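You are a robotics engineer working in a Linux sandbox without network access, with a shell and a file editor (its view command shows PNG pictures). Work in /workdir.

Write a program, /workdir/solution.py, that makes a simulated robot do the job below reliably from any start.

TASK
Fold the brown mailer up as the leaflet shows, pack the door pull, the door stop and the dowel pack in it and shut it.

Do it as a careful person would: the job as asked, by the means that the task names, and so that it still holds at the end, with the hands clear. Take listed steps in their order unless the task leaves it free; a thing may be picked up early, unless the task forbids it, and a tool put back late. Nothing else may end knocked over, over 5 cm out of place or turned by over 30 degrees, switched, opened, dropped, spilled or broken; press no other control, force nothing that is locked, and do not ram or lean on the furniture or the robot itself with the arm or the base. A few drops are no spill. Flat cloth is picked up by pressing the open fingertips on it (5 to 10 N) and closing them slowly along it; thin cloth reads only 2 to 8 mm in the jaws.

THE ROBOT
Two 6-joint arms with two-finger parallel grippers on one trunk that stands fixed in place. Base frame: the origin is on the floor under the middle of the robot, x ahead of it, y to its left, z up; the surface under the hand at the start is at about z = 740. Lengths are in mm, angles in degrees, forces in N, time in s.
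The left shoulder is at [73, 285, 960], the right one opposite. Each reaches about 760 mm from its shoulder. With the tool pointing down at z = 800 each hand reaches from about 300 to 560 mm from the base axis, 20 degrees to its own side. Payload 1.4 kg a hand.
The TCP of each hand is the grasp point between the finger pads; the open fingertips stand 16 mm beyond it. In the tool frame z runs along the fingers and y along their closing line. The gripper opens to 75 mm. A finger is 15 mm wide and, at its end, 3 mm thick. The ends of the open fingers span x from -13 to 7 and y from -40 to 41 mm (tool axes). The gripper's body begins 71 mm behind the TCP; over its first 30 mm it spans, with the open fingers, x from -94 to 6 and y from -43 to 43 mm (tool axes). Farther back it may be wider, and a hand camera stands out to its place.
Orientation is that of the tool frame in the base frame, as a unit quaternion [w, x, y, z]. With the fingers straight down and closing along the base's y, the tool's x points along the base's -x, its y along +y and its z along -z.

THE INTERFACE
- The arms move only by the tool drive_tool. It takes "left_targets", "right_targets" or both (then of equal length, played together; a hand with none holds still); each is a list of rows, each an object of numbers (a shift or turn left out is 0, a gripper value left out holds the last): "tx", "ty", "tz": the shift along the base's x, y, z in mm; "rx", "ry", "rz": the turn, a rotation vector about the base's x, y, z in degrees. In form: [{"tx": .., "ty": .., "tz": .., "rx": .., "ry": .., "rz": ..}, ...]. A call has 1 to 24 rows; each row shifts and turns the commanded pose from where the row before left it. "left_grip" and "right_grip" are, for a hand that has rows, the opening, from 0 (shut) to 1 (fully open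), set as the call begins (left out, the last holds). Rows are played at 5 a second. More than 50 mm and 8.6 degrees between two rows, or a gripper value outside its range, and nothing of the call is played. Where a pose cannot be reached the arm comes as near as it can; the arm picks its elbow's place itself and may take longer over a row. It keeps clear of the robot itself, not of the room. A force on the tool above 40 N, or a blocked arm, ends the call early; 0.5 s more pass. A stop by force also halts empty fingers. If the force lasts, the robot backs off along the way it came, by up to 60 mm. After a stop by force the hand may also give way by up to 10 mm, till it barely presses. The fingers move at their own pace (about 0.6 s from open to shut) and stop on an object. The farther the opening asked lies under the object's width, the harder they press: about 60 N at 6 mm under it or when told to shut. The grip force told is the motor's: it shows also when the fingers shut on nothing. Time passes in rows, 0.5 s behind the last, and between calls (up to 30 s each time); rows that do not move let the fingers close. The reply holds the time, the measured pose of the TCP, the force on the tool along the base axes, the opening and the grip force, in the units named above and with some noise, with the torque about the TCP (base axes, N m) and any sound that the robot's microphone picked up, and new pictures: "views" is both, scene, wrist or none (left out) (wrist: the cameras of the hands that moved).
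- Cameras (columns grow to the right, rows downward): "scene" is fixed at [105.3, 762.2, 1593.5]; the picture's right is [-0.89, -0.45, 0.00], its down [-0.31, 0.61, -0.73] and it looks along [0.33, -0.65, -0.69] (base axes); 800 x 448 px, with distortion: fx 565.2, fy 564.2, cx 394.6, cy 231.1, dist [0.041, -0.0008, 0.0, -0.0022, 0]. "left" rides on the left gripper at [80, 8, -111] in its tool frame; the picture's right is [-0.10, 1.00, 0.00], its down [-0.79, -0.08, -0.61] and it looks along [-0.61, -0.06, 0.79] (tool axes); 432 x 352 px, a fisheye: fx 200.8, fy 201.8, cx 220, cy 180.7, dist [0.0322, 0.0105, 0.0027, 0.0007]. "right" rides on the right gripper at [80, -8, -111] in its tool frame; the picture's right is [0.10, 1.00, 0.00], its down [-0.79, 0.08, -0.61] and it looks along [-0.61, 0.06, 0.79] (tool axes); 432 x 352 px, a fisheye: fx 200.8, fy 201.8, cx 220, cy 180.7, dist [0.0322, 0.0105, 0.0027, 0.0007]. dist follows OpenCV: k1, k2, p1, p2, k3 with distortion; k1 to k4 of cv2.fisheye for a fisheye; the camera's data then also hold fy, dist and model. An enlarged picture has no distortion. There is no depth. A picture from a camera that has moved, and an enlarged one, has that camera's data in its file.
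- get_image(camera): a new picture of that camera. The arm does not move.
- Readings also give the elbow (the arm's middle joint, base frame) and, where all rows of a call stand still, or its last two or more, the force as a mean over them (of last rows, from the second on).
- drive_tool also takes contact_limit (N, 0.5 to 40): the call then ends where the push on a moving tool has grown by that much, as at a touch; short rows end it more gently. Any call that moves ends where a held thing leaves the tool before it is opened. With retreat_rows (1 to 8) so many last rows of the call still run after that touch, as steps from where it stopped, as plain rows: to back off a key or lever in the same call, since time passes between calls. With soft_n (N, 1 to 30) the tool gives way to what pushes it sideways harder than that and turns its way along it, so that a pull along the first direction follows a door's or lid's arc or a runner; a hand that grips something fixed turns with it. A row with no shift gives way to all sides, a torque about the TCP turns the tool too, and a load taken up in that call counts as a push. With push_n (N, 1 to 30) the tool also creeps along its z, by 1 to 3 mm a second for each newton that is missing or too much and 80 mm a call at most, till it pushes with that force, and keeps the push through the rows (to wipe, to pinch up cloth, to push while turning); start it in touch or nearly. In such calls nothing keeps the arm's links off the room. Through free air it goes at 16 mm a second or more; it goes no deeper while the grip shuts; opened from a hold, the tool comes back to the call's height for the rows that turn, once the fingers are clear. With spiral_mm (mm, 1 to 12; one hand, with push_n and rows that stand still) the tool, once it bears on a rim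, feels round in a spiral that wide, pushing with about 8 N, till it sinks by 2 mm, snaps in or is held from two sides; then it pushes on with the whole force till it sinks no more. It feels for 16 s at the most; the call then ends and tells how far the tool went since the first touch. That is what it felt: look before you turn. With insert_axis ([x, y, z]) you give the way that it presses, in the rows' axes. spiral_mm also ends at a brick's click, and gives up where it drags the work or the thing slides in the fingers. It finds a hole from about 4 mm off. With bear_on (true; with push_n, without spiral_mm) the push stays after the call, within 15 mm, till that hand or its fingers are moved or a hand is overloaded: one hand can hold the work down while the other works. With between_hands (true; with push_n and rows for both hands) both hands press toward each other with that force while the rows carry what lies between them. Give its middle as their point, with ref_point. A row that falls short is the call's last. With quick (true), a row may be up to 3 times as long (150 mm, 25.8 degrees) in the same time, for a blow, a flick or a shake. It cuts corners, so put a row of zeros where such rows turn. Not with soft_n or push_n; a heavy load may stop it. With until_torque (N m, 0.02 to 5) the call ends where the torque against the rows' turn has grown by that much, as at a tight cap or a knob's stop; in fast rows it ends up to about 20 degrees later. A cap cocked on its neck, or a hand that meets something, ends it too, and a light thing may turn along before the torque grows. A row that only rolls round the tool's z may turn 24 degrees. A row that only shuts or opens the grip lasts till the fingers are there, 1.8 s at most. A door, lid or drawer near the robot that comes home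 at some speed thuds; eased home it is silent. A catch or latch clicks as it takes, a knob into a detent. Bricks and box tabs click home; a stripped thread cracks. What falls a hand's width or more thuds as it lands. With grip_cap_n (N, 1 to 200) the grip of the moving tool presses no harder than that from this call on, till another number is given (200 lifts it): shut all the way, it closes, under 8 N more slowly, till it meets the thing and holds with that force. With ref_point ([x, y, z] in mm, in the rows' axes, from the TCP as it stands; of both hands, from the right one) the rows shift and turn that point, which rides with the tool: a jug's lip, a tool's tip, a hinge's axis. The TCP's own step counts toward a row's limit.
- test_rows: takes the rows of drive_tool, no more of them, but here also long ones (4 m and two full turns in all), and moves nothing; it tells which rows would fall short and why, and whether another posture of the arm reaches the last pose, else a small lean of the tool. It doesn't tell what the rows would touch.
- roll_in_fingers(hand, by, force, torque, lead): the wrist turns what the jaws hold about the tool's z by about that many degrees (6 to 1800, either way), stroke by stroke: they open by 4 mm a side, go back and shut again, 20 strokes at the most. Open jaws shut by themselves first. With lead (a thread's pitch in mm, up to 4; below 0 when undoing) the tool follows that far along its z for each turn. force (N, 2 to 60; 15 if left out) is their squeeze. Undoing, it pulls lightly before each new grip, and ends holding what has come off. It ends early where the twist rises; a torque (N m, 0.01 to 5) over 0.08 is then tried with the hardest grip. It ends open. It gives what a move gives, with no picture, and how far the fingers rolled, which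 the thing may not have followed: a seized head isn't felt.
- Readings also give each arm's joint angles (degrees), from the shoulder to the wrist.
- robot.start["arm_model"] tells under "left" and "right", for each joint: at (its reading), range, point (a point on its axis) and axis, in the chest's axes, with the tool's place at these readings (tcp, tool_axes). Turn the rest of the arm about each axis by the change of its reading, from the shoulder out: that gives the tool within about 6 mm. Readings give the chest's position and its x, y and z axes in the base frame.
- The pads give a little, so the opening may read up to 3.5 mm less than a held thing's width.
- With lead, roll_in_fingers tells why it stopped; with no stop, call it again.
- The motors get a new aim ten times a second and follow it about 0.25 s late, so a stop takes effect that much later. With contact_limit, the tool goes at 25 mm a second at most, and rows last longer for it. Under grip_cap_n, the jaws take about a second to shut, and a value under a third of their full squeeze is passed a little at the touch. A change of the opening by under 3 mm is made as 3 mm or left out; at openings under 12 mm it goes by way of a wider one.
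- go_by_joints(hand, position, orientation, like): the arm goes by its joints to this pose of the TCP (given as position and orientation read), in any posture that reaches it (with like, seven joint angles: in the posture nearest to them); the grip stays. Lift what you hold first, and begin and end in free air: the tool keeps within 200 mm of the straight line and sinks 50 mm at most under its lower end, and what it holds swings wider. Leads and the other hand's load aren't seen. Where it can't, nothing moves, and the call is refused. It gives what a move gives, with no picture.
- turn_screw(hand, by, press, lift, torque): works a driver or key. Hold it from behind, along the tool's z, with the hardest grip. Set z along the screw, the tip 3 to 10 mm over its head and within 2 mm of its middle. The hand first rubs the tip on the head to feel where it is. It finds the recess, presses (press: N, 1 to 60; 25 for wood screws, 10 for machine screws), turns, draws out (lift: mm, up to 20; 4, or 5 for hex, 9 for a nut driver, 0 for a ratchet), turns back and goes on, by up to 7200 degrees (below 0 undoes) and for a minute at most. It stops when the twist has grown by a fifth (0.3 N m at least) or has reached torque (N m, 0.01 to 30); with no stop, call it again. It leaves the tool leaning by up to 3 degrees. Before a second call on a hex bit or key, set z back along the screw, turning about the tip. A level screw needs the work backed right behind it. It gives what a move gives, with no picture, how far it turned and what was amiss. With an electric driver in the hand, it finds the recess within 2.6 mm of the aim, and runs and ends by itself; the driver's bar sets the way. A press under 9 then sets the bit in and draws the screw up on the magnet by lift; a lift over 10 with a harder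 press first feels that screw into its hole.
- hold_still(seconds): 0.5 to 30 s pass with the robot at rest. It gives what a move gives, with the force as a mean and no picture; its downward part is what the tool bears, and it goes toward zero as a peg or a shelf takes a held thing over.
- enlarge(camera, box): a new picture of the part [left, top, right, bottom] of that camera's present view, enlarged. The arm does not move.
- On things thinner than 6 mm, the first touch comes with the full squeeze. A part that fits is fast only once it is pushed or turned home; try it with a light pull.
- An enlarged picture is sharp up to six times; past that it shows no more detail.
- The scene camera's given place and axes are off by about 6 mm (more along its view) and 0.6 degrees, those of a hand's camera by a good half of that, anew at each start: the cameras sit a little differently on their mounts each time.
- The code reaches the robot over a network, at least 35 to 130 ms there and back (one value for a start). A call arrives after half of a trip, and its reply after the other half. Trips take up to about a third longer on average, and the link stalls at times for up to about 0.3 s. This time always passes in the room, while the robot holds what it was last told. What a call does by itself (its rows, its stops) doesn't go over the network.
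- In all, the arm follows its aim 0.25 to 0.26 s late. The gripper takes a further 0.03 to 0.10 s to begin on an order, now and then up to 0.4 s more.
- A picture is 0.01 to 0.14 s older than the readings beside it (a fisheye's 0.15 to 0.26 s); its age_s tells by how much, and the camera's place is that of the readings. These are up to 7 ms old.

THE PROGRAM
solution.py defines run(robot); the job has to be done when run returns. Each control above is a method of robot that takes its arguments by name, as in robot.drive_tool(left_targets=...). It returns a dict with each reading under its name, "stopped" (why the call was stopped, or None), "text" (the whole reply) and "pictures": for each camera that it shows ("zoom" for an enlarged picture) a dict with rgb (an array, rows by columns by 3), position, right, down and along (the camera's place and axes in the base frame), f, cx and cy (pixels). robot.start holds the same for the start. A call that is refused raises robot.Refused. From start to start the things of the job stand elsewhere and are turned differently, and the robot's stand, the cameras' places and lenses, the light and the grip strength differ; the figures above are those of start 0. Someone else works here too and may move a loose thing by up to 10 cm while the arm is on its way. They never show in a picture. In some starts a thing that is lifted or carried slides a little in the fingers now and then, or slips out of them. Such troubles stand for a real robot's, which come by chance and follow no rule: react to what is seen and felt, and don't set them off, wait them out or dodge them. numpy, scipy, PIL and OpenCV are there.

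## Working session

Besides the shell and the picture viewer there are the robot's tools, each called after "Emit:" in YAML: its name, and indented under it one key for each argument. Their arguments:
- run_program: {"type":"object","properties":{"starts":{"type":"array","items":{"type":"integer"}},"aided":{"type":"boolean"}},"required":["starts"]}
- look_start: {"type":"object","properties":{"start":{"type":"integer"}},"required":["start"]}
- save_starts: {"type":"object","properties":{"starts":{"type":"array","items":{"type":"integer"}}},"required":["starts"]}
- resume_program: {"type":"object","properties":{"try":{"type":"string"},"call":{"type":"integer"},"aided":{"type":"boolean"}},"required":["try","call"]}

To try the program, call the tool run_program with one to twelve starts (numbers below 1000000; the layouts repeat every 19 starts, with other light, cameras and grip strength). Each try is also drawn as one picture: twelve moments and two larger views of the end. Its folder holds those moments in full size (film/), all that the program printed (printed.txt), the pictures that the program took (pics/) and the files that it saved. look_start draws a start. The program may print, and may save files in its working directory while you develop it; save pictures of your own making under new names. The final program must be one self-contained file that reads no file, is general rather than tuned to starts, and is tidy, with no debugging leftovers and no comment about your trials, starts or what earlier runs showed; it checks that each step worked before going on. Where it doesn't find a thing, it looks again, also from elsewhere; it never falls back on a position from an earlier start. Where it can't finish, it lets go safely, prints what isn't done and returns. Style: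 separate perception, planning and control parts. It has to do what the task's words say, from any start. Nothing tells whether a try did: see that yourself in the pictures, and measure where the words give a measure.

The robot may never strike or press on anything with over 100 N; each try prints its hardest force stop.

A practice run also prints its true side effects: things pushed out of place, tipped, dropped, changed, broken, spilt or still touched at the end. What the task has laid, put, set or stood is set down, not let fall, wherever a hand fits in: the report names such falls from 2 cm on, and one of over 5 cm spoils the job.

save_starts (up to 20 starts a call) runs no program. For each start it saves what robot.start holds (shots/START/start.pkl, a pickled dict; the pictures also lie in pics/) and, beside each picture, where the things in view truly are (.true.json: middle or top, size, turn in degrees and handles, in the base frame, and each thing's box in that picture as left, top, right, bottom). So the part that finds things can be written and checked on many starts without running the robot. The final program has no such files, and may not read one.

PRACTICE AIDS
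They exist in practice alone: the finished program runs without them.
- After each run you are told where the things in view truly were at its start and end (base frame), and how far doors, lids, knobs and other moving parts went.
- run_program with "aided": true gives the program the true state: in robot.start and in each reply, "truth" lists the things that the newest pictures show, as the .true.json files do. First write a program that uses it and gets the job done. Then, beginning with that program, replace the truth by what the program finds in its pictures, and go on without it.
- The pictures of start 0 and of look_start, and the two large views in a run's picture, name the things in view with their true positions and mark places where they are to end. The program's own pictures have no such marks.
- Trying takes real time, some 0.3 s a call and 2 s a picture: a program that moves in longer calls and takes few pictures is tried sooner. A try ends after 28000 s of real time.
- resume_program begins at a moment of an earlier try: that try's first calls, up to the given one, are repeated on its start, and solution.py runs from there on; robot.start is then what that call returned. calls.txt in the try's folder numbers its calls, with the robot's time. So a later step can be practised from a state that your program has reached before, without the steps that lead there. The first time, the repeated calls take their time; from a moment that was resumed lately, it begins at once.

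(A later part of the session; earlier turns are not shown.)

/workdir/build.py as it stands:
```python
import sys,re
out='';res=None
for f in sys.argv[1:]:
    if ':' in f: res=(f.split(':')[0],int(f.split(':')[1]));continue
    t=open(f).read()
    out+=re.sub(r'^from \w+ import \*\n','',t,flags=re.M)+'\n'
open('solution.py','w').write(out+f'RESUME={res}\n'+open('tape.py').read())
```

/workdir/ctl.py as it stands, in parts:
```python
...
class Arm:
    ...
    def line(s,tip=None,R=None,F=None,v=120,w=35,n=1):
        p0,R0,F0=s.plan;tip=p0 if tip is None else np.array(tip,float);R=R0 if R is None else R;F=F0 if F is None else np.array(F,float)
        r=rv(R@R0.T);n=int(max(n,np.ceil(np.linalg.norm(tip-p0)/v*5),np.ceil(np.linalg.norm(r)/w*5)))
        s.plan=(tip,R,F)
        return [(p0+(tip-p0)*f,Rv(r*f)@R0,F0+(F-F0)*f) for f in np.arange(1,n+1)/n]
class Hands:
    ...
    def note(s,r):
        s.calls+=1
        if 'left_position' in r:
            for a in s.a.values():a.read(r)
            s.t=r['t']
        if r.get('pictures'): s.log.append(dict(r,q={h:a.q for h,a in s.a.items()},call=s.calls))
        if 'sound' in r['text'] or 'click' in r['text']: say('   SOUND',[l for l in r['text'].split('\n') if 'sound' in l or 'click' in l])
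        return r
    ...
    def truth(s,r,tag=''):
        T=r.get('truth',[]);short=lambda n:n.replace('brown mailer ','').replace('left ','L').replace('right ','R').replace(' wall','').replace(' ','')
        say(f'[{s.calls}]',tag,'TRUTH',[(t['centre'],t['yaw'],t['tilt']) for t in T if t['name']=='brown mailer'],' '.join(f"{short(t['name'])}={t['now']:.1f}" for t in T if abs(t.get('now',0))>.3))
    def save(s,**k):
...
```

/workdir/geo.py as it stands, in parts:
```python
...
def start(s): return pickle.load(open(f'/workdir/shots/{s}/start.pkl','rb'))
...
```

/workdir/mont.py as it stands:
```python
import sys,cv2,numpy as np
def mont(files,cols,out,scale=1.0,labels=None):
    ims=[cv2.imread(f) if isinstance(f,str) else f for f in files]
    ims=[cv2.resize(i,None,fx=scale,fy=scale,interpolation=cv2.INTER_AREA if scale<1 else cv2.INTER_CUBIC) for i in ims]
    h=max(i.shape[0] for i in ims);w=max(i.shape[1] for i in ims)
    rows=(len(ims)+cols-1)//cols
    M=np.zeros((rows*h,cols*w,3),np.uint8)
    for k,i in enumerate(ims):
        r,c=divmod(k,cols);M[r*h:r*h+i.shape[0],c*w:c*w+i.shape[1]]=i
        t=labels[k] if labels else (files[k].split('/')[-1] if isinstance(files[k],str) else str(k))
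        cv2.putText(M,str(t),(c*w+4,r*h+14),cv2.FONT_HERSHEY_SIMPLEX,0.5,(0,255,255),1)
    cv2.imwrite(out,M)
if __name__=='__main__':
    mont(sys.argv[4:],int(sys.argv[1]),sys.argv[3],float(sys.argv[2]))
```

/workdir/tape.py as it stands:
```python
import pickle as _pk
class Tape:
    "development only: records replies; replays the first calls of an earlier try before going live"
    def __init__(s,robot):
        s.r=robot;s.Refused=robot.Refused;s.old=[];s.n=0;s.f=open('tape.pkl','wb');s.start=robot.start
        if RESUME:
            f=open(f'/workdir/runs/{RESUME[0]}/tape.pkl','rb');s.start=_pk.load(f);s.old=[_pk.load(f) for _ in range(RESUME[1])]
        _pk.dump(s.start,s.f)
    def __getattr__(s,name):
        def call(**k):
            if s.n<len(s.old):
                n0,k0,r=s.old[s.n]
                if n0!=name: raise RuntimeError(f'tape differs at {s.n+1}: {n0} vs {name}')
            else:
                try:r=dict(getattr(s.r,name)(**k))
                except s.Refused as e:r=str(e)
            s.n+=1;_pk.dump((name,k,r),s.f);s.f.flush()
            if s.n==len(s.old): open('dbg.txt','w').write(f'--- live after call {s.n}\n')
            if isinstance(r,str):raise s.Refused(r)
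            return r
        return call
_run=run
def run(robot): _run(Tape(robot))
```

View /workdir/tmp/m.png

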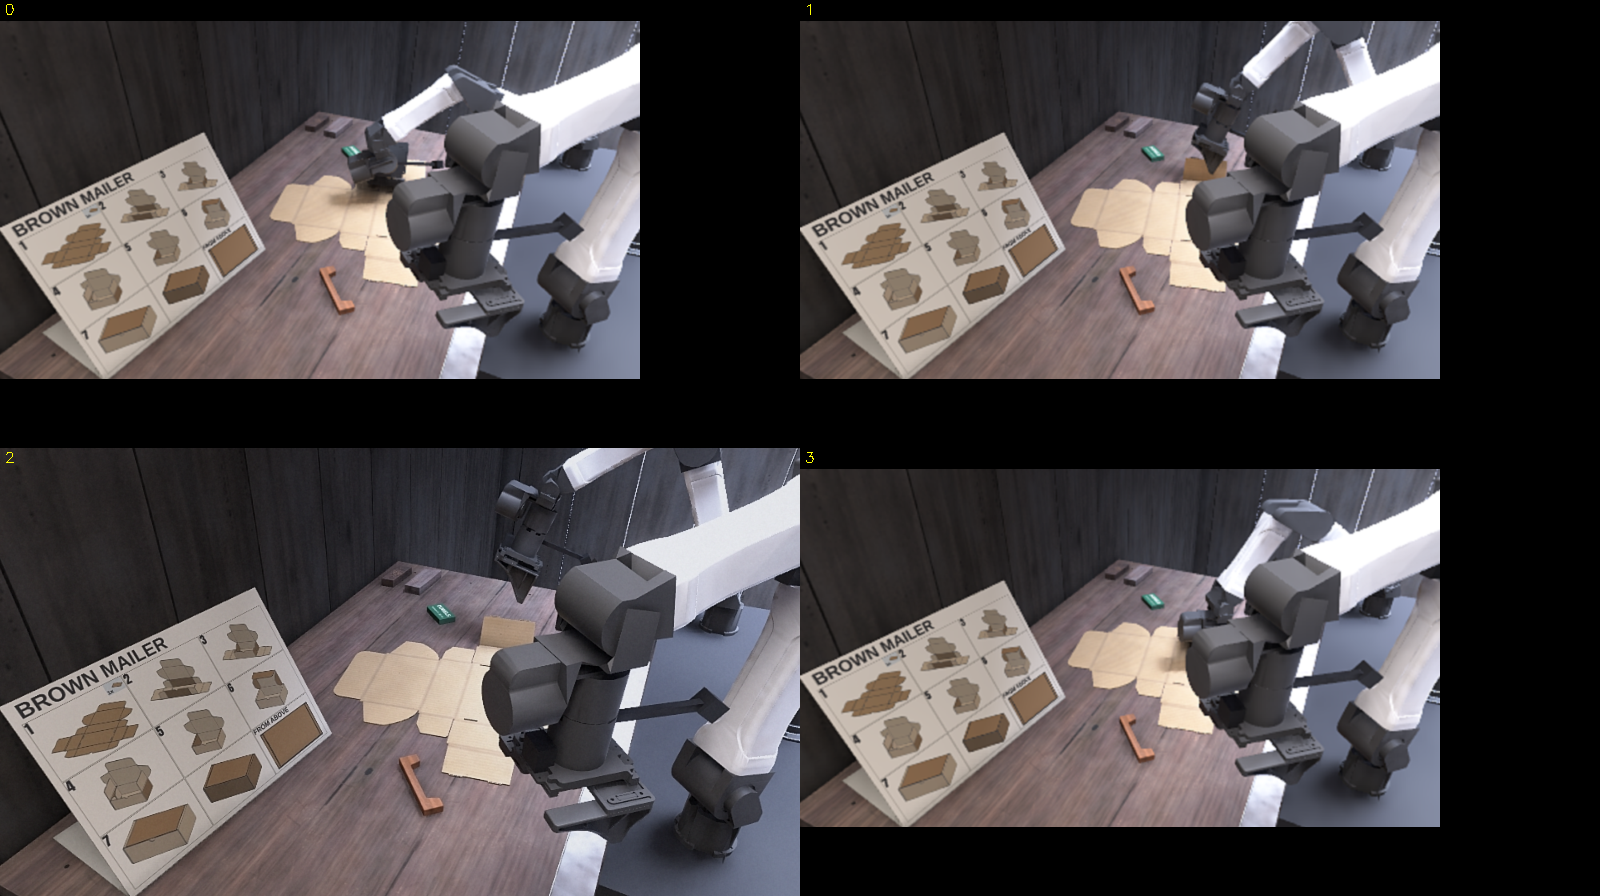

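```bash
cd /workdir
cat > core.py <<'E'
import numpy as np
import cv2
from scipy.ndimage import gaussian_filter, map_coordinates
from scipy.optimize import least_squares
from scipy.spatial.transform import Rotation

TABLE = 740.0
UP = np.array([0.0, 0.0, 1.0])


def unit(v):
    v = np.asarray(v, float)
    return v / np.linalg.norm(v)


def cos(a):
    return np.cos(np.radians(a))


def sin(a):
    return np.sin(np.radians(a))


def heading(v):
    return np.degrees(np.arctan2(v[1], v[0]))


def wrap(a, period=360):
    return (a + period / 2) % period - period / 2


def turn(axis, angle):
    """Rotation matrix for an angle about a unit axis."""
    x, y, z = axis
    c, s = cos(angle), sin(angle)
    k = 1 - c
    return np.array([[c + x * x * k, x * y * k - z * s, x * z * k + y * s],
                     [y * x * k + z * s, c + y * y * k, y * z * k - x * s],
                     [z * x * k - y * s, z * y * k + x * s, c + z * z * k]])


def from_rotvec(v):
    return Rotation.from_rotvec(np.radians(v)).as_matrix()


def to_rotvec(rot):
    return np.degrees(Rotation.from_matrix(rot).as_rotvec())


def from_quat(q):
    return Rotation.from_quat([q[1], q[2], q[3], q[0]]).as_matrix()


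def axes(fingers, camera):
    """Tool orientation from the way the fingers point and the side on which the camera sits."""
    z = unit(fingers)
    x = unit(np.asarray(camera, float) - z * (np.asarray(camera, float) @ z))
    return np.column_stack([x, np.cross(z, x), z])


def leaning(azimuth, tilt=0, roll=0):
    """Tool orientation with the fingers tilted from straight down toward an azimuth."""
    return turn(UP, azimuth) @ turn((0, 1, 0), -tilt) @ np.diag([-1.0, 1, -1]) @ turn(UP, roll)


class Chain:
    """Kinematics of one arm."""
    JOINTS = [0, 1, 3, 4, 5, 6]

    def __init__(self, model, chest=(0, 0, 960.0)):
        self.at = np.array(model['at'])[self.JOINTS]
        self.range = np.array(model['range'])[self.JOINTS]
        self.points = np.array(model['point'])[self.JOINTS] + chest
        self.axes = np.array([unit(model['axis'][j]) for j in self.JOINTS])
        self.tcp = np.array(model['tcp']) + chest
        self.rot = Rotation.from_matrix(np.array(model['tool_axes']).T).as_matrix()

    def links(self, q):
        """TCP, tool axes, and a point and the direction of each joint axis."""
        rot, shift, points, directions = np.eye(3), np.zeros(3), [], []
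        for point, axis, angle in zip(self.points, self.axes, q - self.at):
            points.append(rot @ point + shift)
            directions.append(rot @ axis)
            step = turn(axis, angle)
            shift = shift + rot @ (point - step @ point)
            rot = rot @ step
        return rot @ self.tcp + shift, rot @ self.rot, np.array(points), np.array(directions)

    def pose(self, q):
        return self.links(q)[:2]

    def solve(self, tcp, rot, q, limits=None, steps=60):
        """Joint angles for a pose, sought from q, and by how much they miss it."""
        low, high = (self.range if limits is None else limits).T
        for _ in range(steps):
            p, r, points, directions = self.links(q)
            error = np.r_[tcp - p, 200 * np.radians(to_rotvec(rot @ r.T))]
            if np.linalg.norm(error) < 0.05:
                break
            jac = np.c_[np.cross(directions, p - points), 200 * directions].T
            step = np.degrees(jac.T @ np.linalg.solve(jac @ jac.T + 100 * np.eye(6), error))
            q = np.clip(q + step * min(1, 25 / np.abs(step).max()), low, high)
        return q, np.linalg.norm(error)


def mailer_panels():
    """Outline, hinge and parent of each panel, in the plane of the flat blank: u across, v toward the lid."""
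    panels = {}

    def add(name, parent, pivot, axis, outline):
        panels[name] = dict(parent=parent, pivot=np.array([*pivot, 0.0]), axis=np.array([*axis, 0.0]),
                            outline=np.array(outline, float))

    def both(half):
        return half + [(-u, v) for u, v in half[::-1]]

    add('base', None, (0, 0), (1, 0), both([(108.3, -64), (108.3, 64)]))
    add('front', 'base', (0, -64), (-1, 0),
        both([(0.1, -126), (6, -127.5), (10, -132), (11, -136.5), (105.3, -136.5), (105.3, -64)]))
    add('back', 'base', (0, 64), (1, 0), both([(105.3, 64), (105.3, 137)]))
    add('lid', 'back', (0, 137), (1, 0), both([(97.3, 137), (97.3, 261.4)]))
    add('tuck', 'lid', (0, 261.4), (1, 0),
        both([(93, 261.4), (93, 306), (91.3, 314.4), (86.6, 321.6), (79.4, 326.3), (71, 328)]))
    flaps = [
        ('front ear', 'front', 105, [(105, -135), (140, -132.5), (165, -119.3), (165, -71), (161, -67.3), (105, -67.3)]),
        ('back ear', 'back', 105, [(105, 67.3), (161, 67.3), (165, 71), (165, 119.3), (140, 132.5), (105, 135)]),
        ('outer', 'base', 108.3, [(108.3, -65.2), (181.3, -65.2), (181.3, 65.2), (108.3, 65.2)]),
        ('top', 'outer', 181.3, [(181.3, -61.3), (188.1, -61.2), (188.1, 61.2), (181.3, 61.3)]),
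        ('inner', 'top', 188.1, [(188.1, -61.2), (259.7, -58.2), (259.7, 58.2), (188.1, 61.2)]),
        ('wing', 'lid', 97.1, [(97.1, 139), (107, 140), (118, 144), (129, 151), (141, 162), (152, 175.5),
                               (162, 191), (162, 231), (97.1, 254)])]
    for side, s in (('right', 1), ('left', -1)):
        for name, parent, u, outline in flaps:
            parent = parent if parent in panels else f'{side} {parent}'
            add(f'{side} {name}', parent, (s * u, 0), (0, -s), [(s * a, b) for a, b in outline][::s])
    return panels


PANELS = mailer_panels()
CARD = 3.0


def inside(outline, points):
    """Which points lie in a polygon."""
    x, y = points[..., 0, None], points[..., 1, None]
    a, b = outline, np.roll(outline, -1, 0)
    slope = (b[:, 0] - a[:, 0]) / (b[:, 1] - a[:, 1] + 1e-12)
    return (((a[:, 1] > y) != (b[:, 1] > y)) & (x < a[:, 0] + slope * (y - a[:, 1]))).sum(-1) % 2 == 1


class Mailer:
    """Where the mailer lies and how far each crease is folded."""

    def __init__(self, x, y, yaw, folds=None):
        self.x, self.y, self.yaw = x, y, yaw
        self.folds = dict(folds or {})
        self.rot = turn(UP, yaw)
        self.origin = np.array([x, y, TABLE])

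    def point(self, local):
        return self.origin + np.asarray(local, float) @ self.rot.T

    def local(self, point):
        return (np.asarray(point, float) - self.origin) @ self.rot

    def folded(self, folds):
        return Mailer(self.x, self.y, self.yaw, {**self.folds, **folds})

    def frames(self):
        """Rotation and shift that take each panel's mid-plane from the flat blank into the room."""
        frames = {'base': (self.rot, self.origin + UP * CARD / 2)}
        for name, panel in PANELS.items():
            if panel['parent']:
                rot, shift = frames[panel['parent']]
                fold = turn(panel['axis'], self.folds.get(name, 0))
                frames[name] = rot @ fold, shift + rot @ (panel['pivot'] - fold @ panel['pivot'])
        return frames
E
cat > check.py <<'E'
"dev only: clearance checker and renderer"
from core import *
import pickle
np.set_printoptions(precision=1,suppress=True,linewidth=200)
_m=pickle.load(open('/workdir/shots/17/start.pkl','rb'))['arm_model']
CH={h:Chain(_m[h]) for h in _m}
def xmin(h): return np.interp(h,[0,20,40,55,68,72],[-6,-20,-38,-58,-90,-94])
def thick(h): return np.interp(h,[0,25,65,72],[2.5,7,22,22])
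def hand_points(gap):
    P={}
    for s,nm in((1,'f+'),(-1,'f-')):
        pts=[]
        for h in np.r_[0:73:4]:
            for x in np.linspace(xmin(h),6.5,max(2,int((6.5-xmin(h))/8)+1)):
                for y in(gap/2,gap/2+thick(h)):pts.append((x,s*y,16-h,0))
        pts=np.array(pts);P['tip'+nm[1]]=pts[pts[:,2]>3];P[nm]=pts[pts[:,2]<=3]
    w=max(41,gap/2+22)
    P['plate']=np.array([(x,y,16-h,0) for x in np.linspace(-94,6,11) for y in np.linspace(-w,w,11) for h in(72,80,88)]+[(x,y,16-h,0) for x in np.linspace(-94,6,11) for y in np.linspace(-43,43,9) for h in(100,112)])
    P['motor']=np.array([(-44,0,16-h,30) for h in range(115,185,12)])
    P['cam']=np.array([(90,0,-122,22),(80,0,-111,16)]+[(x,0,-128+(x-90)*.0,8) for x in range(-10,80,10)])
    return P
_hp={}
def robot_points(h,q,gap):
    p,R,pts,ax=CH[h].links(q);g=round(gap)
    if g not in _hp:_hp[g]=hand_points(g)
    P={k:np.c_[v[:,:3]@R.T+p,v[:,3]] for k,v in _hp[g].items()}
    cap=lambda a,b,r:np.c_[np.linspace(a,b,max(2,int(np.linalg.norm(b-a)/15))),np.full(max(2,int(np.linalg.norm(b-a)/15)),r)]
    P['upper']=cap(pts[1],pts[2],40);P['fore']=cap(pts[2],pts[3],36);P['J4']=np.r_[cap(pts[3]-ax[3]*12,pts[3]+ax[3]*12,38),cap(pts[3],pts[4],26)]
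    P['J5']=cap(pts[4],pts[4]-ax[4]*28,35)
    return P
def poly_dist(poly,X):
    a=poly;b=np.roll(poly,-1,0);d=b-a
    t=np.clip(((X[:,None]-a)*d).sum(-1)/(d*d).sum(-1),0,1)
    D=np.linalg.norm(X[:,None]-(a+t[...,None]*d),axis=-1).min(1)
    return np.where(inside(poly,X),0,D)
def panel_clear(P,fr,name):
    R,t=fr[name];L=(P[:,:3]-t)@R;d2=poly_dist(PANELS[name]['outline'],L[:,:2])
    d=(np.hypot(d2,L[:,2])-P[:,3]).min()-1.5
    ins=d2==0
    if ins.any() and L[ins,2].min()<0<L[ins,2].max() and d<5: d=min(d,-min(-L[ins,2].min(),L[ins,2].max()))
    return d
def clearances(state,box,limit=15):
    "state {hand:(q,gap)}"
    out={};PP={h:robot_points(h,*s) for h,s in state.items()};fr=box.frames() if box else {}
    for h,P in PP.items():
        for k,X in P.items():
            out[h[0],k,'table']=(X[:,2]-X[:,3]).min()-TABLE
            if k!='upper': out[h[0],k,'shelf']=(np.hypot(np.maximum(X[:,0]-162,0),np.maximum(X[:,2]-852,0))-X[:,3]).min()
            if k in('upper',):continue
            for n in fr:
                R,t=fr[n];c=R@np.r_[PANELS[n]['outline'].mean(0),0]+t
                if np.linalg.norm(X[:,:3]-c,axis=1).min()<190: out[h[0],k,n]=panel_clear(X,fr,n)
    if len(PP)==2:
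        for k,A in PP['left'].items():
            for k2,B in PP['right'].items():
                A2=A[::max(1,len(A)//40)];B2=B[::max(1,len(B)//40)]
                out['LR',k,k2]=(np.linalg.norm(A2[:,None,:3]-B2[None,:,:3],axis=-1)-A2[:,None,3]-B2[None,:,3]).min()-25
    return {k:v for k,v in out.items() if v<limit}
def ik(h,p,R,tip=(0,0,16),q=None):
    c=CH[h];tcp=p-R@np.array(tip,float)
    if q is None:
        best=None
        for roll in(0,-80,80):
            q0=np.array([heading(tcp-c.points[0]),50,60,40,90,roll]);r=c.solve(tcp,R,q0)
            if best is None or r[1]<best[1]:best=r
            if best[1]<.1:break
        return best
    return c.solve(tcp,R,q)
def margin(h,q):
    r=CH[h].range;m=np.minimum(q-r[:,0],r[:,1]-q);m[2]=min(m[2],165-q[2]);return m.min(),int(m.argmin())+1
def render(state,box,az=200,el=35,scale=.8,size=(440,360),c=(400,0,830)):
    f=-np.array([cos(el)*cos(az),cos(el)*sin(az),sin(el)]);r=unit(np.cross(f,UP));d=np.cross(f,r)
    im=np.full((size[1],size[0],3),245,np.uint8);pr=lambda X:(np.c_[(X-c)@r,(X-c)@d]*scale+np.array(size)/2)
    zb=np.full(im.shape[:2],1e9);Y,Xg=np.mgrid[:size[1],:size[0]]
    for x in range(200,801,100):cv2.line(im,*[tuple(a) for a in pr(np.array([[x,-500,740],[x,500,740.]])).astype(int)],(215,215,215))
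    for y in range(-500,501,100):cv2.line(im,*[tuple(a) for a in pr(np.array([[200,y,740],[800,y,740.]])).astype(int)],(215,215,215))
    for n,(R,t) in (box.frames() if box else {}).items():
        X=np.c_[PANELS[n]['outline'],np.zeros(len(PANELS[n]['outline']))]@R.T+t;m=np.zeros(im.shape[:2],np.uint8);uv=pr(X).round().astype(np.int32)
        cv2.fillPoly(m,[uv],1);cv2.polylines(m,[uv],True,2);nn=R[:,2]
        if abs(nn@f)<.02:continue
        z=((t-c)@nn-((Xg-size[0]/2)*(r@nn)+(Y-size[1]/2)*(d@nn))/scale)/(f@nn);k=(m>0)&(z<zb);zb[k]=z[k]
        im[k]=np.array([120,180,225])*(.6+.4*abs(nn@unit([.3,.5,1])));im[k&(m==2)]=(30,50,80)
    for h,s in state.items():
        for k,P in robot_points(h,*s).items():
            col=np.array({'cam':(0,160,0),'J5':(0,0,200),'plate':(90,90,90)}.get(k,(200,80,0) if k[0] in'ft' and k!='fore' else (150,150,150)))
            for (u,v),z,rad in zip(pr(P[:,:3]),(P[:,:3]-c)@f,P[:,3]):
                rr=max(rad,2.5)*scale;a,b,e,g=max(0,int(v-rr)),max(0,int(v+rr+1)),max(0,int(u-rr)),max(0,int(u+rr+1))
                dd=rr*rr-(Xg[a:b,e:g]-u)**2-(Y[a:b,e:g]-v)**2;zz=z-np.sqrt(np.maximum(dd,0))/scale;m=(dd>0)&(zz<zb[a:b,e:g])
                zb[a:b,e:g][m]=zz[m];im[a:b,e:g][m]=(col*(.5+.5*np.sqrt(dd[m]/rr/rr))[:,None])
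    return im
def evaluate(h,frames,other=None,limit=8,show=None,quiet=False,skip=lambda k:False):
    "frames: list of (p,R,tip,gap,box); returns worst things"
    q=None;worst={};mm=(999,0,0);miss=0;ims=[];qs=[]
    for i,(p,R,tip,gap,box) in enumerate(frames):
        q,e=ik(h,p,R,tip,q);miss=max(miss,e);qs.append(q);mm=min(mm,(*margin(h,q),i));st={h:(q,gap),**(other or {})}
        for k,v in clearances(st,box,limit).items():
            if not k[1].startswith('tip') and not skip(k) and v<worst.get(k,(99,))[0]:worst[k]=(v,i)
        if show and i in show: ims+=[render(st,box,az,el) for az,el in((0,89),(-60,25))]
    if not quiet:
        print(f'miss {miss:.1f} margin {mm[0]:.0f} J{mm[1]}@{mm[2]}',' | '.join(f"{'/'.join(k)} {v:.0f}@{i}" for k,(v,i) in sorted(worst.items(),key=lambda x:x[1])[:7]))
    if ims:
        from mont import mont
        mont(ims[::2]+ims[1::2],len(ims)//2,'/workdir/tmp/m.png')
    return miss,mm[0],min([v for v,i in worst.values()]+[limit]),qs
E
cat > g1.py <<'E'
from check import *
def pinch(box,hinge,out,along,tilts,skew,folds):
    "hinge point local, out = outward dir, along = side of camera"
    fr=[];out=np.array(out,float);along=np.array(along,float)
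    for a in tilts:
        n=UP*cos(a)-out*sin(a);R=box.rot@axes(-n*cos(skew)-along*sin(skew),along)
        sg=-np.sign(R[:,1]@(box.rot@out));fr.append((box.point(hinge),R,(0,sg*36,16),72,box.folded({k:max(a,0)*.97 for k in folds})))
    return fr
sk=lambda k:k[1] in('f+','f-') and k[2]!='table' and False
for name,b in(('A400',Mailer(400,-60,-90)),('A460',Mailer(460,-60,-90)),('D400',Mailer(400,-20,-125)),('D450',Mailer(450,-60,-125))):
    for skew in(-20,0,20,35):
      for al in (1,-1):
        print(name,'back',skew,al,end=' ');evaluate('right',pinch(b,(116,64,3),(0,1,0),(al,0,0),range(-5,66,10),skew*al,['back']),skip=lambda k:k[1][0]=='f' and k[1]!='fore')
E
python3 g1.py
```

```text
A400 back -20 1 miss 0.0 margin 10 J4@0 r/plate/base -3@7 | r/plate/table -2@7
A400 back -20 -1 miss 0.0 margin 5 J6@4 r/plate/base 8@7
A400 back 0 1 miss 0.0 margin 19 J4@7 
A400 back 0 -1 miss 0.0 margin 7 J4@7 
A400 back 20 1 miss 0.0 margin 4 J4@7 r/plate/right outer 8@7
A400 back 20 -1 miss 0.0 margin 5 J4@7 r/plate/right inner -3@7 | r/plate/table -2@7 | r/plate/right top 2@7 | r/plate/right outer 2@7
A400 back 35 1 miss 0.0 margin 1 J4@7 r/plate/right outer 4@7 | r/plate/table 7@7
A400 back 35 -1 miss 0.0 margin 11 J4@7 r/plate/right inner -16@7 | r/plate/table -15@7 | r/plate/right top -2@7 | r/plate/right outer -1@7
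A460 back -20 1 miss 280.3 margin 0 J2@2 r/plate/table -169@2 | r/motor/table -124@2 | r/J5/table -106@2 | r/J4/table -84@2 | r/cam/table -60@2 | r/cam/base -36@6 | r/J4/base -24@2
A460 back -20 -1 miss 341.2 margin 0 J2@1 r/cam/table -198@7 | r/plate/table -173@1 | r/motor/table -125@1 | r/J5/table -106@1 | r/J4/table -84@1 | r/J4/back -26@2 | r/J4/base -24@4
A460 back 0 1 miss 10.2 margin 11 J4@0 
A460 back 0 -1 miss 0.0 margin 12 J4@0 
A460 back 20 1 miss 0.0 margin 16 J4@0 r/plate/right outer 8@7
A460 back 20 -1 miss 0.0 margin 18 J4@7 r/plate/right inner -3@7 | r/plate/table -2@7 | r/plate/right top 2@7 | r/plate/right outer 2@7
A460 back 35 1 miss 0.0 margin 15 J4@7 r/plate/right outer 4@7 | r/plate/table 7@7
A460 back 35 -1 miss 0.0 margin 23 J4@0 r/plate/right inner -16@7 | r/plate/table -15@7 | r/plate/right top -2@7 | r/plate/right outer -1@7
D400 back -20 1 miss 0.0 margin 14 J4@0 r/plate/base -3@7 | r/plate/table -2@7
D400 back -20 -1 miss 306.5 margin 0 J6@0 r/cam/right front ear -12@7 | r/cam/table -9@7 | r/cam/front -0@7 | r/cam/right outer 6@7
D400 back 0 1 miss 0.0 margin 24 J5@7 
D400 back 0 -1 miss 154.6 margin 0 J6@0 r/cam/front -9@7 | r/cam/table -6@7 | r/plate/right outer -1@7 | r/cam/base -1@7 | r/plate/table 2@7 | r/plate/right top 5@7 | r/plate/right inner 8@7
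D400 back 20 1 miss 0.0 margin 22 J3@7 r/plate/right outer 8@7
D400 back 20 -1 miss 68.6 margin 0 J6@0 r/J4/shelf -5@7 | r/fore/shelf -0@7 | r/plate/right inner 1@7 | r/plate/right top 2@7 | r/plate/right outer 2@7 | r/plate/table 4@7
D400 back 35 1 miss 0.0 margin 1 J4@7 r/J4/shelf -5@7 | r/fore/shelf 2@7 | r/plate/right outer 4@7 | r/plate/table 7@7
D400 back 35 -1 miss 199.9 margin -8 J3@7 r/plate/table -40@7 | r/plate/right inner -27@6 | r/motor/shelf -19@7 | r/plate/right top -12@6 | r/J4/shelf -8@7 | r/fore/shelf -2@6 | r/J5/shelf 1@7
D450 back -20 1 miss 0.0 margin 3 J4@0 r/plate/base -3@7 | r/plate/table -2@7
D450 back -20 -1 miss 228.1 margin 0 J6@0 r/cam/table -24@7 | r/cam/front -20@7 | r/cam/base -11@7 | r/cam/right front ear 6@7
D450 back 0 1 miss 0.0 margin 27 J5@7 
D450 back 0 -1 miss 84.5 margin 0 J6@0 r/plate/right outer -1@7 | r/plate/table 2@7
D450 back 20 1 miss 0.0 margin 23 J3@7 r/plate/right outer 8@7
D450 back 20 -1 miss 37.2 margin 0 J4@7 r/plate/right inner -5@7 | r/plate/table -3@7 | r/plate/right top 0@7 | r/plate/right outer 2@7
D450 back 35 1 miss 4.1 margin 0 J4@7 r/plate/right outer 2@7 | r/plate/table 5@7
D450 back 35 -1 miss 119.0 margin 0 J4@6 r/plate/table -48@7 | r/plate/right inner -45@7 | r/J4/shelf -6@7 | r/motor/right inner -3@7 | r/fore/shelf -2@7 | r/motor/table -0@7 | r/plate/right top 1@6
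```

```bash
cd /workdir && python3 - <<'E'
t=open('core.py').read()
old=t[t.index("        low, high = (self.range if limits"):t.index("def mailer_panels")]
new='''        low, high = (self.range if limits is None else limits).T
        best, damping = None, 100.0
        for _ in range(steps):
            p, r, points, directions = self.links(q)
            error = np.r_[tcp - p, 200 * np.radians(to_rotvec(rot @ r.T))]
            miss = np.linalg.norm(error)
            if best is None or miss < best[1]:
                best = q, miss, error, np.c_[np.cross(directions, p - points), 200 * directions].T
                damping = max(100.0, damping / 3)
            else:
                damping *= 6
            q, miss, error, jac = best
            if miss < 0.05 or damping > 1e7:
                break
            push = jac.T @ error
            jac = jac * ~(((q <= low) & (push < 0)) | ((q >= high) & (push > 0)))
            step = np.degrees(jac.T @ np.linalg.solve(jac @ jac.T + damping * np.eye(6), error))
            q = np.clip(q + step * 25 / max(25, np.abs(step).max()), low, high)
        return best[:2]


'''
t=t.replace(old,new);open('core.py','w').write(t)
E
cat > motion.py <<'E'
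from core import *

FINGERTIP = 16.0
JAW = 75.0
NO_FORCE = np.zeros(3)


class Setback(Exception):
    """A step did not go as planned."""


class Arm:
    """Turns wanted fingertip poses and forces into joint aims that allow for soft joints and their friction."""
    STIFFNESS = np.array([80, 80, 80, 10, 10, 10.0])
    FRICTION = np.array([0.3, 1.15, 0.9, 0.9, 0.7, 0.65])
    BIAS = np.array([0, 0, -0.4, 0.05, 0, 0])

    def __init__(self, name, start):
        self.name = name
        self.side = 1 if name == 'left' else -1
        self.chain = Chain(start['arm_model'][name])
        self.offset = np.zeros(6)
        self.point = np.array([0, 0, FINGERTIP])
        self.grip = None
        self.read(start)
        self.restart()

    def read(self, reply):
        rough = np.array(reply[self.name + '_joint angles'])[Chain.JOINTS]
        self.q = self.chain.solve(np.array(reply[self.name + '_position']),
                                  from_quat(reply[self.name + '_orientation']), rough, steps=4)[0]
        self.gap = reply[self.name + '_finger_gap']
        self.load = np.array(reply[self.name + '_wrist_force'])

    def restart(self):
        """Plan on from where the arm stands."""
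        self.aim, self.wanted, self.farthest = self.q.copy(), self.q.copy(), self.q.copy()
        self.sense = np.zeros(6)
        self.force = NO_FORCE
        self.queue = []

    def pose(self, q=None):
        """True place of the working point, and the tool axes."""
        tcp, rot = self.chain.pose((self.q if q is None else q) + self.offset)
        return tcp + rot @ self.point, rot

    def planned(self):
        return self.pose(self.wanted)

    def solve(self, place, rot, q):
        limits = self.chain.range + self.offset[:, None]
        q, miss = self.chain.solve(place - rot @ self.point, rot, q + self.offset, limits)
        return q - self.offset, miss

    def posture(self, place, rot):
        """Joint readings for a pose, wherever the arm stands now, and by how much they miss it."""
        azimuth = heading(place - self.chain.points[0])
        best = None
        for roll in (0, -80, 80):
            found = self.solve(place, rot, np.array([azimuth, 50, 60, 40, 90, roll]))
            best = found if best is None or found[1] < best[1] else best
            if best[1] < 0.1:
                break
        return best

    def step(self, q, force):
        moved = q - self.farthest
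        self.sense = np.where((moved * self.sense <= 0) & (np.abs(moved) > 0.15), np.sign(moved), self.sense)
        self.farthest = np.where(moved * self.sense > 0, q, self.farthest)
        tcp, rot, points, directions = self.chain.links(q + self.offset)
        torque = np.cross(directions, tcp + rot @ self.point - points) @ force / 1000
        aim = q + self.BIAS + self.FRICTION * self.sense + np.degrees(torque / self.STIFFNESS)
        self.queue.append(np.clip(aim, self.chain.range[:, 0] + 0.3, self.chain.range[:, 1] - 0.3))
        self.wanted, self.force = q, force

    def line(self, place=None, rot=None, force=None, speed=120, spin=35, rows=1):
        """Queue a straight move of the working point, ending with this force on what it touches."""
        p0, r0 = self.planned()
        f0 = self.force
        shift = np.zeros(3) if place is None else place - p0
        swing = np.zeros(3) if rot is None else to_rotvec(rot @ r0.T)
        force = f0 if force is None else np.asarray(force, float)
        rows = int(max(rows, np.ceil(5 * max(np.linalg.norm(shift) / speed, np.linalg.norm(swing) / spin) - 0.02)))
        for f in np.arange(1, rows + 1) / rows:
            q, miss = self.solve(p0 + f * shift, from_rotvec(f * swing) @ r0, self.wanted)
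            if miss > 2: say('   IK miss', self.name, round(miss, 1), p0 + f * shift, q)
            if miss > 15:
                raise Setback(f'the {self.name} arm cannot reach there')
            self.step(q, f0 + f * (force - f0))

    def swing(self, place, rot):
        """Queue a move through free air by the joints."""
        q, miss = self.posture(place, rot)
        if miss > 15:
            say('   IK miss swing', self.name, round(miss, 1), place, q)
            raise Setback(f'the {self.name} arm cannot reach there')
        q0 = self.wanted
        p0, r0 = self.planned()
        rows = 1 + int(max(np.abs(q - q0).max() / 7, np.linalg.norm(place - p0) / 35,
                           np.linalg.norm(to_rotvec(rot @ r0.T)) / 7))
        for f in np.arange(1, rows + 1) / rows:
            self.step(q0 + f * (q - q0), NO_FORCE)

    def use(self, finger=None, gap=None):
        """Work with the middle of the fingertips, or with the one fingertip that lies toward a direction."""
        across = 0 if finger is None else np.sign(self.planned()[1][:, 1] @ finger) * (self.gap if gap is None else gap) / 2
        self.point = np.array([0, across, FINGERTIP])

    def open(self, gap):
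        self.grip = float(np.clip(gap / JAW, 0, 1))


class Rig:
    """Plays the queued moves of both arms."""

    def __init__(self, robot):
        self.robot = robot
        self.left, self.right = Arm('left', robot.start), Arm('right', robot.start)
        self.arms = self.left, self.right

    def note(self, reply):
        for arm in self.arms:
            arm.read(reply)
        return reply

    def go(self, still=0, **options):
        arms = [arm for arm in self.arms if arm.queue or arm.grip is not None]
        count = max(1, max(len(arm.queue) for arm in arms)) + still
        rows = {arm: [] for arm in arms}
        for i in range(count):
            steps = {}
            for arm in arms:
                p0, r0 = arm.chain.pose(arm.aim)
                arm.aim = arm.queue[i] if i < len(arm.queue) else arm.aim
                p1, r1 = arm.chain.pose(arm.aim)
                steps[arm] = np.r_[p1 - p0, to_rotvec(r1 @ r0.T)]
            parts = 1 + int(max(max(np.linalg.norm(s[:3]) / 49, np.linalg.norm(s[3:]) / 8.5) for s in steps.values()))
            for arm in arms:
                rows[arm] += [dict(zip(('tx', 'ty', 'tz', 'rx', 'ry', 'rz'), (steps[arm] / parts).tolist()))] * parts
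        options.update({arm.name + '_grip': arm.grip for arm in arms if arm.grip is not None})
        for arm in arms:
            arm.queue, arm.grip = [], None
        for i in range(0, len(rows[arms[0]]), 24):
            reply = self.note(self.robot.drive_tool(**{a.name + '_targets': rows[a][i:i + 24] for a in arms}, **options))
            if reply['stopped'] or 'short' in reply['text']:
                say('   STOP', reply['stopped'], reply['text'][:600])
                raise Setback('a move was cut short')
        return reply
E
cat > devx.py <<'E'
from motion import *
np.set_printoptions(precision=1,suppress=True,linewidth=200)
def say(*a):
    with open('dbg.txt','a') as f: print(*a,file=f)
def short(n): return n.replace('brown mailer ','').replace('left ','L').replace('right ','R').replace(' wall','').replace(' ','')
class Dev(Rig):
    def note(s,r):
        if 'left_position' in r: Rig.note(s,r)
        for l in r['text'].split('\n'):
            if 'sound' in l or 'click' in l or 'heard' in l: say('   SOUND',l)
        return r
    def n(s): return getattr(s.robot,'n',0) if 'n' in s.robot.__dict__ else 0
    def show(s,a,tag=''):
        p,R=a.pose();p0,R0=a.planned();say(f'[{s.n()}]',tag,a.name[0],'tip',s.box.local(p),'err',(p-p0)@s.box.rot,to_rotvec(R@R0.T)@s.box.rot,'F',a.load@s.box.rot,'gap',a.gap)
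    def look(s,c='scene',tag='',box=None):
        r=s.note(s.robot.get_image(camera=c) if box is None else s.robot.enlarge(camera=c,box=box));T=r.get('truth',[])
        say(f'[{s.n()}]',tag,'TRUTH',[(t['centre'],t['yaw'],t['tilt']) for t in T if t['name']=='brown mailer'],' '.join(f"{short(t['name'])}={t['now']:.1f}" for t in T if abs(t.get('now',0))>.3))
        for t in T:
            if t['name']=='brown mailer':
                p=turn(UP,-1.98)@(np.array(t['centre'])-[400,0,0])+[403.06,-7.33,0];s.box=Mailer(p[0],p[1],t['yaw']-1.98,s.box.folds)
        for t in T:
            if 'now' in t:
                n=t['name'].replace('brown mailer ','').replace(' wall top',' top').replace(' wall','').replace('lid wing','wing').replace('tuck flap','tuck');s.box.folds[n]=t['now']
        return r
def setup17(robot):
    H=Dev(robot);H.left.offset=np.array([1.87,-1.02,1.91,-4.39,0.62,-1.12]);H.right.offset=np.array([-0.69,0.76,-0.63,1.84,1.88,1.15])
    p=turn(UP,-1.98)@np.array([28,-50,0.])+[403.06,-7.33,0];H.box=Mailer(p[0],p[1],-77.98);return H,H.left,H.right
E
cat > b.sh <<'E'
python3 build.py core.py motion.py devx.py "$@"
E
python3 - <<'E'
import json,glob
N=set()
for f in glob.glob('/workdir/shots/*/pics/*.true.json'):
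    N|={t['name'] for t in json.load(open(f))['things']}
print(sorted(N))
E
python3 g1.py | grep A460; grep -h -A12 "STOP" runs/0*/dbg.txt | cut -c1-300 | head -20
```

```text
['brown mailer', 'brown mailer back wall', 'brown mailer front wall', 'brown mailer inside', 'brown mailer left back ear', 'brown mailer left front ear', 'brown mailer left inner wall', 'brown mailer left lid wing', 'brown mailer left outer wall', 'brown mailer left wall top', 'brown mailer lid', 'brown mailer right back ear', 'brown mailer right front ear', 'brown mailer right inner wall', 'brown mailer right lid wing', 'brown mailer right outer wall', 'brown mailer right wall top', 'brown mailer tuck flap', 'door pull', 'door stop', 'dowel pack']
A460 back -20 1 miss 107.3 margin 0 J3@2 r/plate/lid -48@7 | r/plate/back -44@7 | r/plate/table -19@7 | r/J5/left wing -11@7 | r/motor/back -9@7 | r/motor/lid -5@7 | r/plate/base -1@7
A460 back -20 -1 miss 9.3 margin 0 J4@0 r/plate/base 8@7
A460 back 0 1 miss 162.6 margin 0 J3@1 r/plate/lid -47@6 | r/plate/back -44@7 | r/motor/lid -23@7 | r/J5/left wing -12@7 | r/motor/back -10@7 | r/J5/lid -9@7 | r/plate/table 5@7
A460 back 0 -1 miss 0.0 margin 12 J4@0 
A460 back 20 1 miss 0.0 margin 16 J4@0 r/plate/right outer 8@7
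A460 back 20 -1 miss 0.0 margin 18 J4@7 r/plate/right inner -3@7 | r/plate/table -2@7 | r/plate/right top 2@7 | r/plate/right outer 2@7
A460 back 35 1 miss 0.0 margin 15 J4@7 r/plate/right outer 4@7 | r/plate/table 7@7
A460 back 35 -1 miss 0.0 margin 23 J4@0 r/plate/right inner -16@7 | r/plate/table -15@7 | r/plate/right top -2@7 | r/plate/right outer -1@7
   STOP None chest axes: [[1.0, 0.0, 0.0002], [0.0, 1.0, 0.0001], [-0.0002, -0.0001, 1.0]]
[6]  right tip [224.2 -26.8 759.2] err [ 0.1 -0.6 11.2] [-0.2  0.  -0. ] dq [-0.  -1.7 -0.7  2.6  0.1 -0. ] F [ 0.7 -0.7  0.9] gap 0.0
   STOP None chest axes: [[1.0, 0.0, 0.0002], [0.0, 1.0, 0.0001], [-0.0002, -0.0001, 1.0]]
   STOP None chest axes: [[1.0, 0.0, 0.0002], [0.0, 1.0, 0.0001], [-0.0002, -0.0001, 1.0]]
   STOP None chest axes: [[1.0, 0.0, 0.0002], [0.0, 1.0, 0.0001], [-0.0002, -0.0001, 1.0]]
[9]  right tip [224.9 -25.6 758.8] err [ 0.8  0.6 10.8] [ 0.1 -0.2  0.1] dq [ 0.  -1.7 -0.6  2.1  0.1 -0.1] F [ 0.1  0.3 -0.2] gap 0.0
[10] table right tip [223.  -31.4 767.5] err [-1.1 -5.2 27.5] [-1.7  0.5  0.1] dq [-0.  -4.  -2.1  7.8  0.5 -0.1] F [ 0.2  0.2 -1.1] gap 0.0
[11] edge right tip [250.4 -27.2 778.1] err [16.4  0.5 38.1] [-1.8 -2.8 -0.2] dq [-0.4 -4.5 -4.6  8.8  3.3 -0.4] F [-0.8 -0.8 -0.5] gap 0.0
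[12]  TRUTH [([377.0, 8.0, 741.0], -99.0, 0)] Louter=0 front=0 Rfrontear=-0 Lwalltop=-0 Lbackear=0 Lfrontear=0 back=0 Linner=-0 Router=-0 Rwalltop=0 Llidwing=0
[13]  TRUTH [([377.0, 8.0, 741.0], -99.0, 0)] Louter=0 front=0 Rfrontear=-0 Lwalltop=-0 Lbackear=0 Lfrontear=0 back=0 Linner=-0 Router=-0 Rwalltop=0 Llidwing=0
--
   STOP None chest axes: [[1.0, 0.0, 0.0003], [0.0, 1.0, 0.0001], [-0.0003, -0.0001, 1.0]]
[8]  right tip [225.2 -26.3 760.3] err [ 1.1 -0.2 12.3] [-0.2 -0.3 -0.1] dq [ 0.  -1.9 -0.8  2.8  0.4  0.1] F [0.6 0.3 0.8] gap 0.0
   STOP None chest axes: [[1.0, 0.0, 0.0003], [0.0, 1.0, 0.0001], [-0.0003, -0.0001, 1.0]]
   STOP None chest axes: [[1.0, 0.0, 0.0003], [0.0, 1.0, 0.0001], [-0.0003, -0.0001, 1.0]]
   STOP None chest axes: [[1.0, 0.0, 0.0003], [0.0, 1.0, 0.0001], [-0.0003, -0.0001, 1.0]]
[11]  right tip [225.4 -25.7 758.4] err [ 1.3  0.4 10.4] [-0.2 -0.3 -0.1] dq [ 0.1 -1.5 -0.9  2.4  0.4  0.2] F [0.4 0.  0.9] gap 0.0
[12] table right tip [224.8 -30.9 768.6] err [ 0.7 -4.7 28.6] [-2.3  0.3 -0.2] dq [-0.  -3.6 -3.   8.8  1.   0.2] F [-0.   0.1 -0.8] gap 0.0
[13] edge right tip [252.7 -27.7 778.3] err [18.7 -0.1 38.3] [-2.2 -3.2 -2.1] dq [-0.5 -4.2 -5.   9.5  4.   1.4] F [-1.2 -1.2 -0.5] gap 0.0
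[14]  TRUTH [([377.0, 8.0, 741.0], -99.0, 0)] Louter=0 front=0 Rfrontear=-0 Lwalltop=-0 Lbackear=0 Lfrontear=0 back=0 Linner=-0 Router=-0 Rwalltop=0 Llidwing=0
```

```bash
cd /workdir && sed -i "s|        self.range = np.array(model\['range'\])\[self.JOINTS\]|        self.range = np.minimum(np.array(model['range'])[self.JOINTS], self.STRETCHED)|; s|    JOINTS = \[0, 1, 3, 4, 5, 6\]|    JOINTS = [0, 1, 3, 4, 5, 6]\n    STRETCHED = np.array([[180], [180], [158], [180], [180], [180]])|" core.py && python3 g1.py | grep A460 | cut -c1-60; python3 mont.py 5 0.8 tmp/m.png $(for i in $(seq 0 18); do echo shots/$i/pics/000_right.png; done)
```

```text
A460 back -20 1 miss 107.3 margin 0 J3@2 r/plate/lid -48@7 |
A460 back -20 -1 miss 9.3 margin 0 J4@0 r/plate/base 8@7
A460 back 0 1 miss 162.6 margin 0 J3@1 r/plate/lid -47@6 | r
A460 back 0 -1 miss 0.0 margin 12 J4@0 
A460 back 20 1 miss 0.0 margin 16 J4@0 r/plate/right outer 8
A460 back 20 -1 miss 0.0 margin 18 J4@7 r/plate/right inner 
A460 back 35 1 miss 0.0 margin 15 J4@7 r/plate/right outer 4
A460 back 35 -1 miss 0.0 margin 23 J4@0 r/plate/right inner 
```

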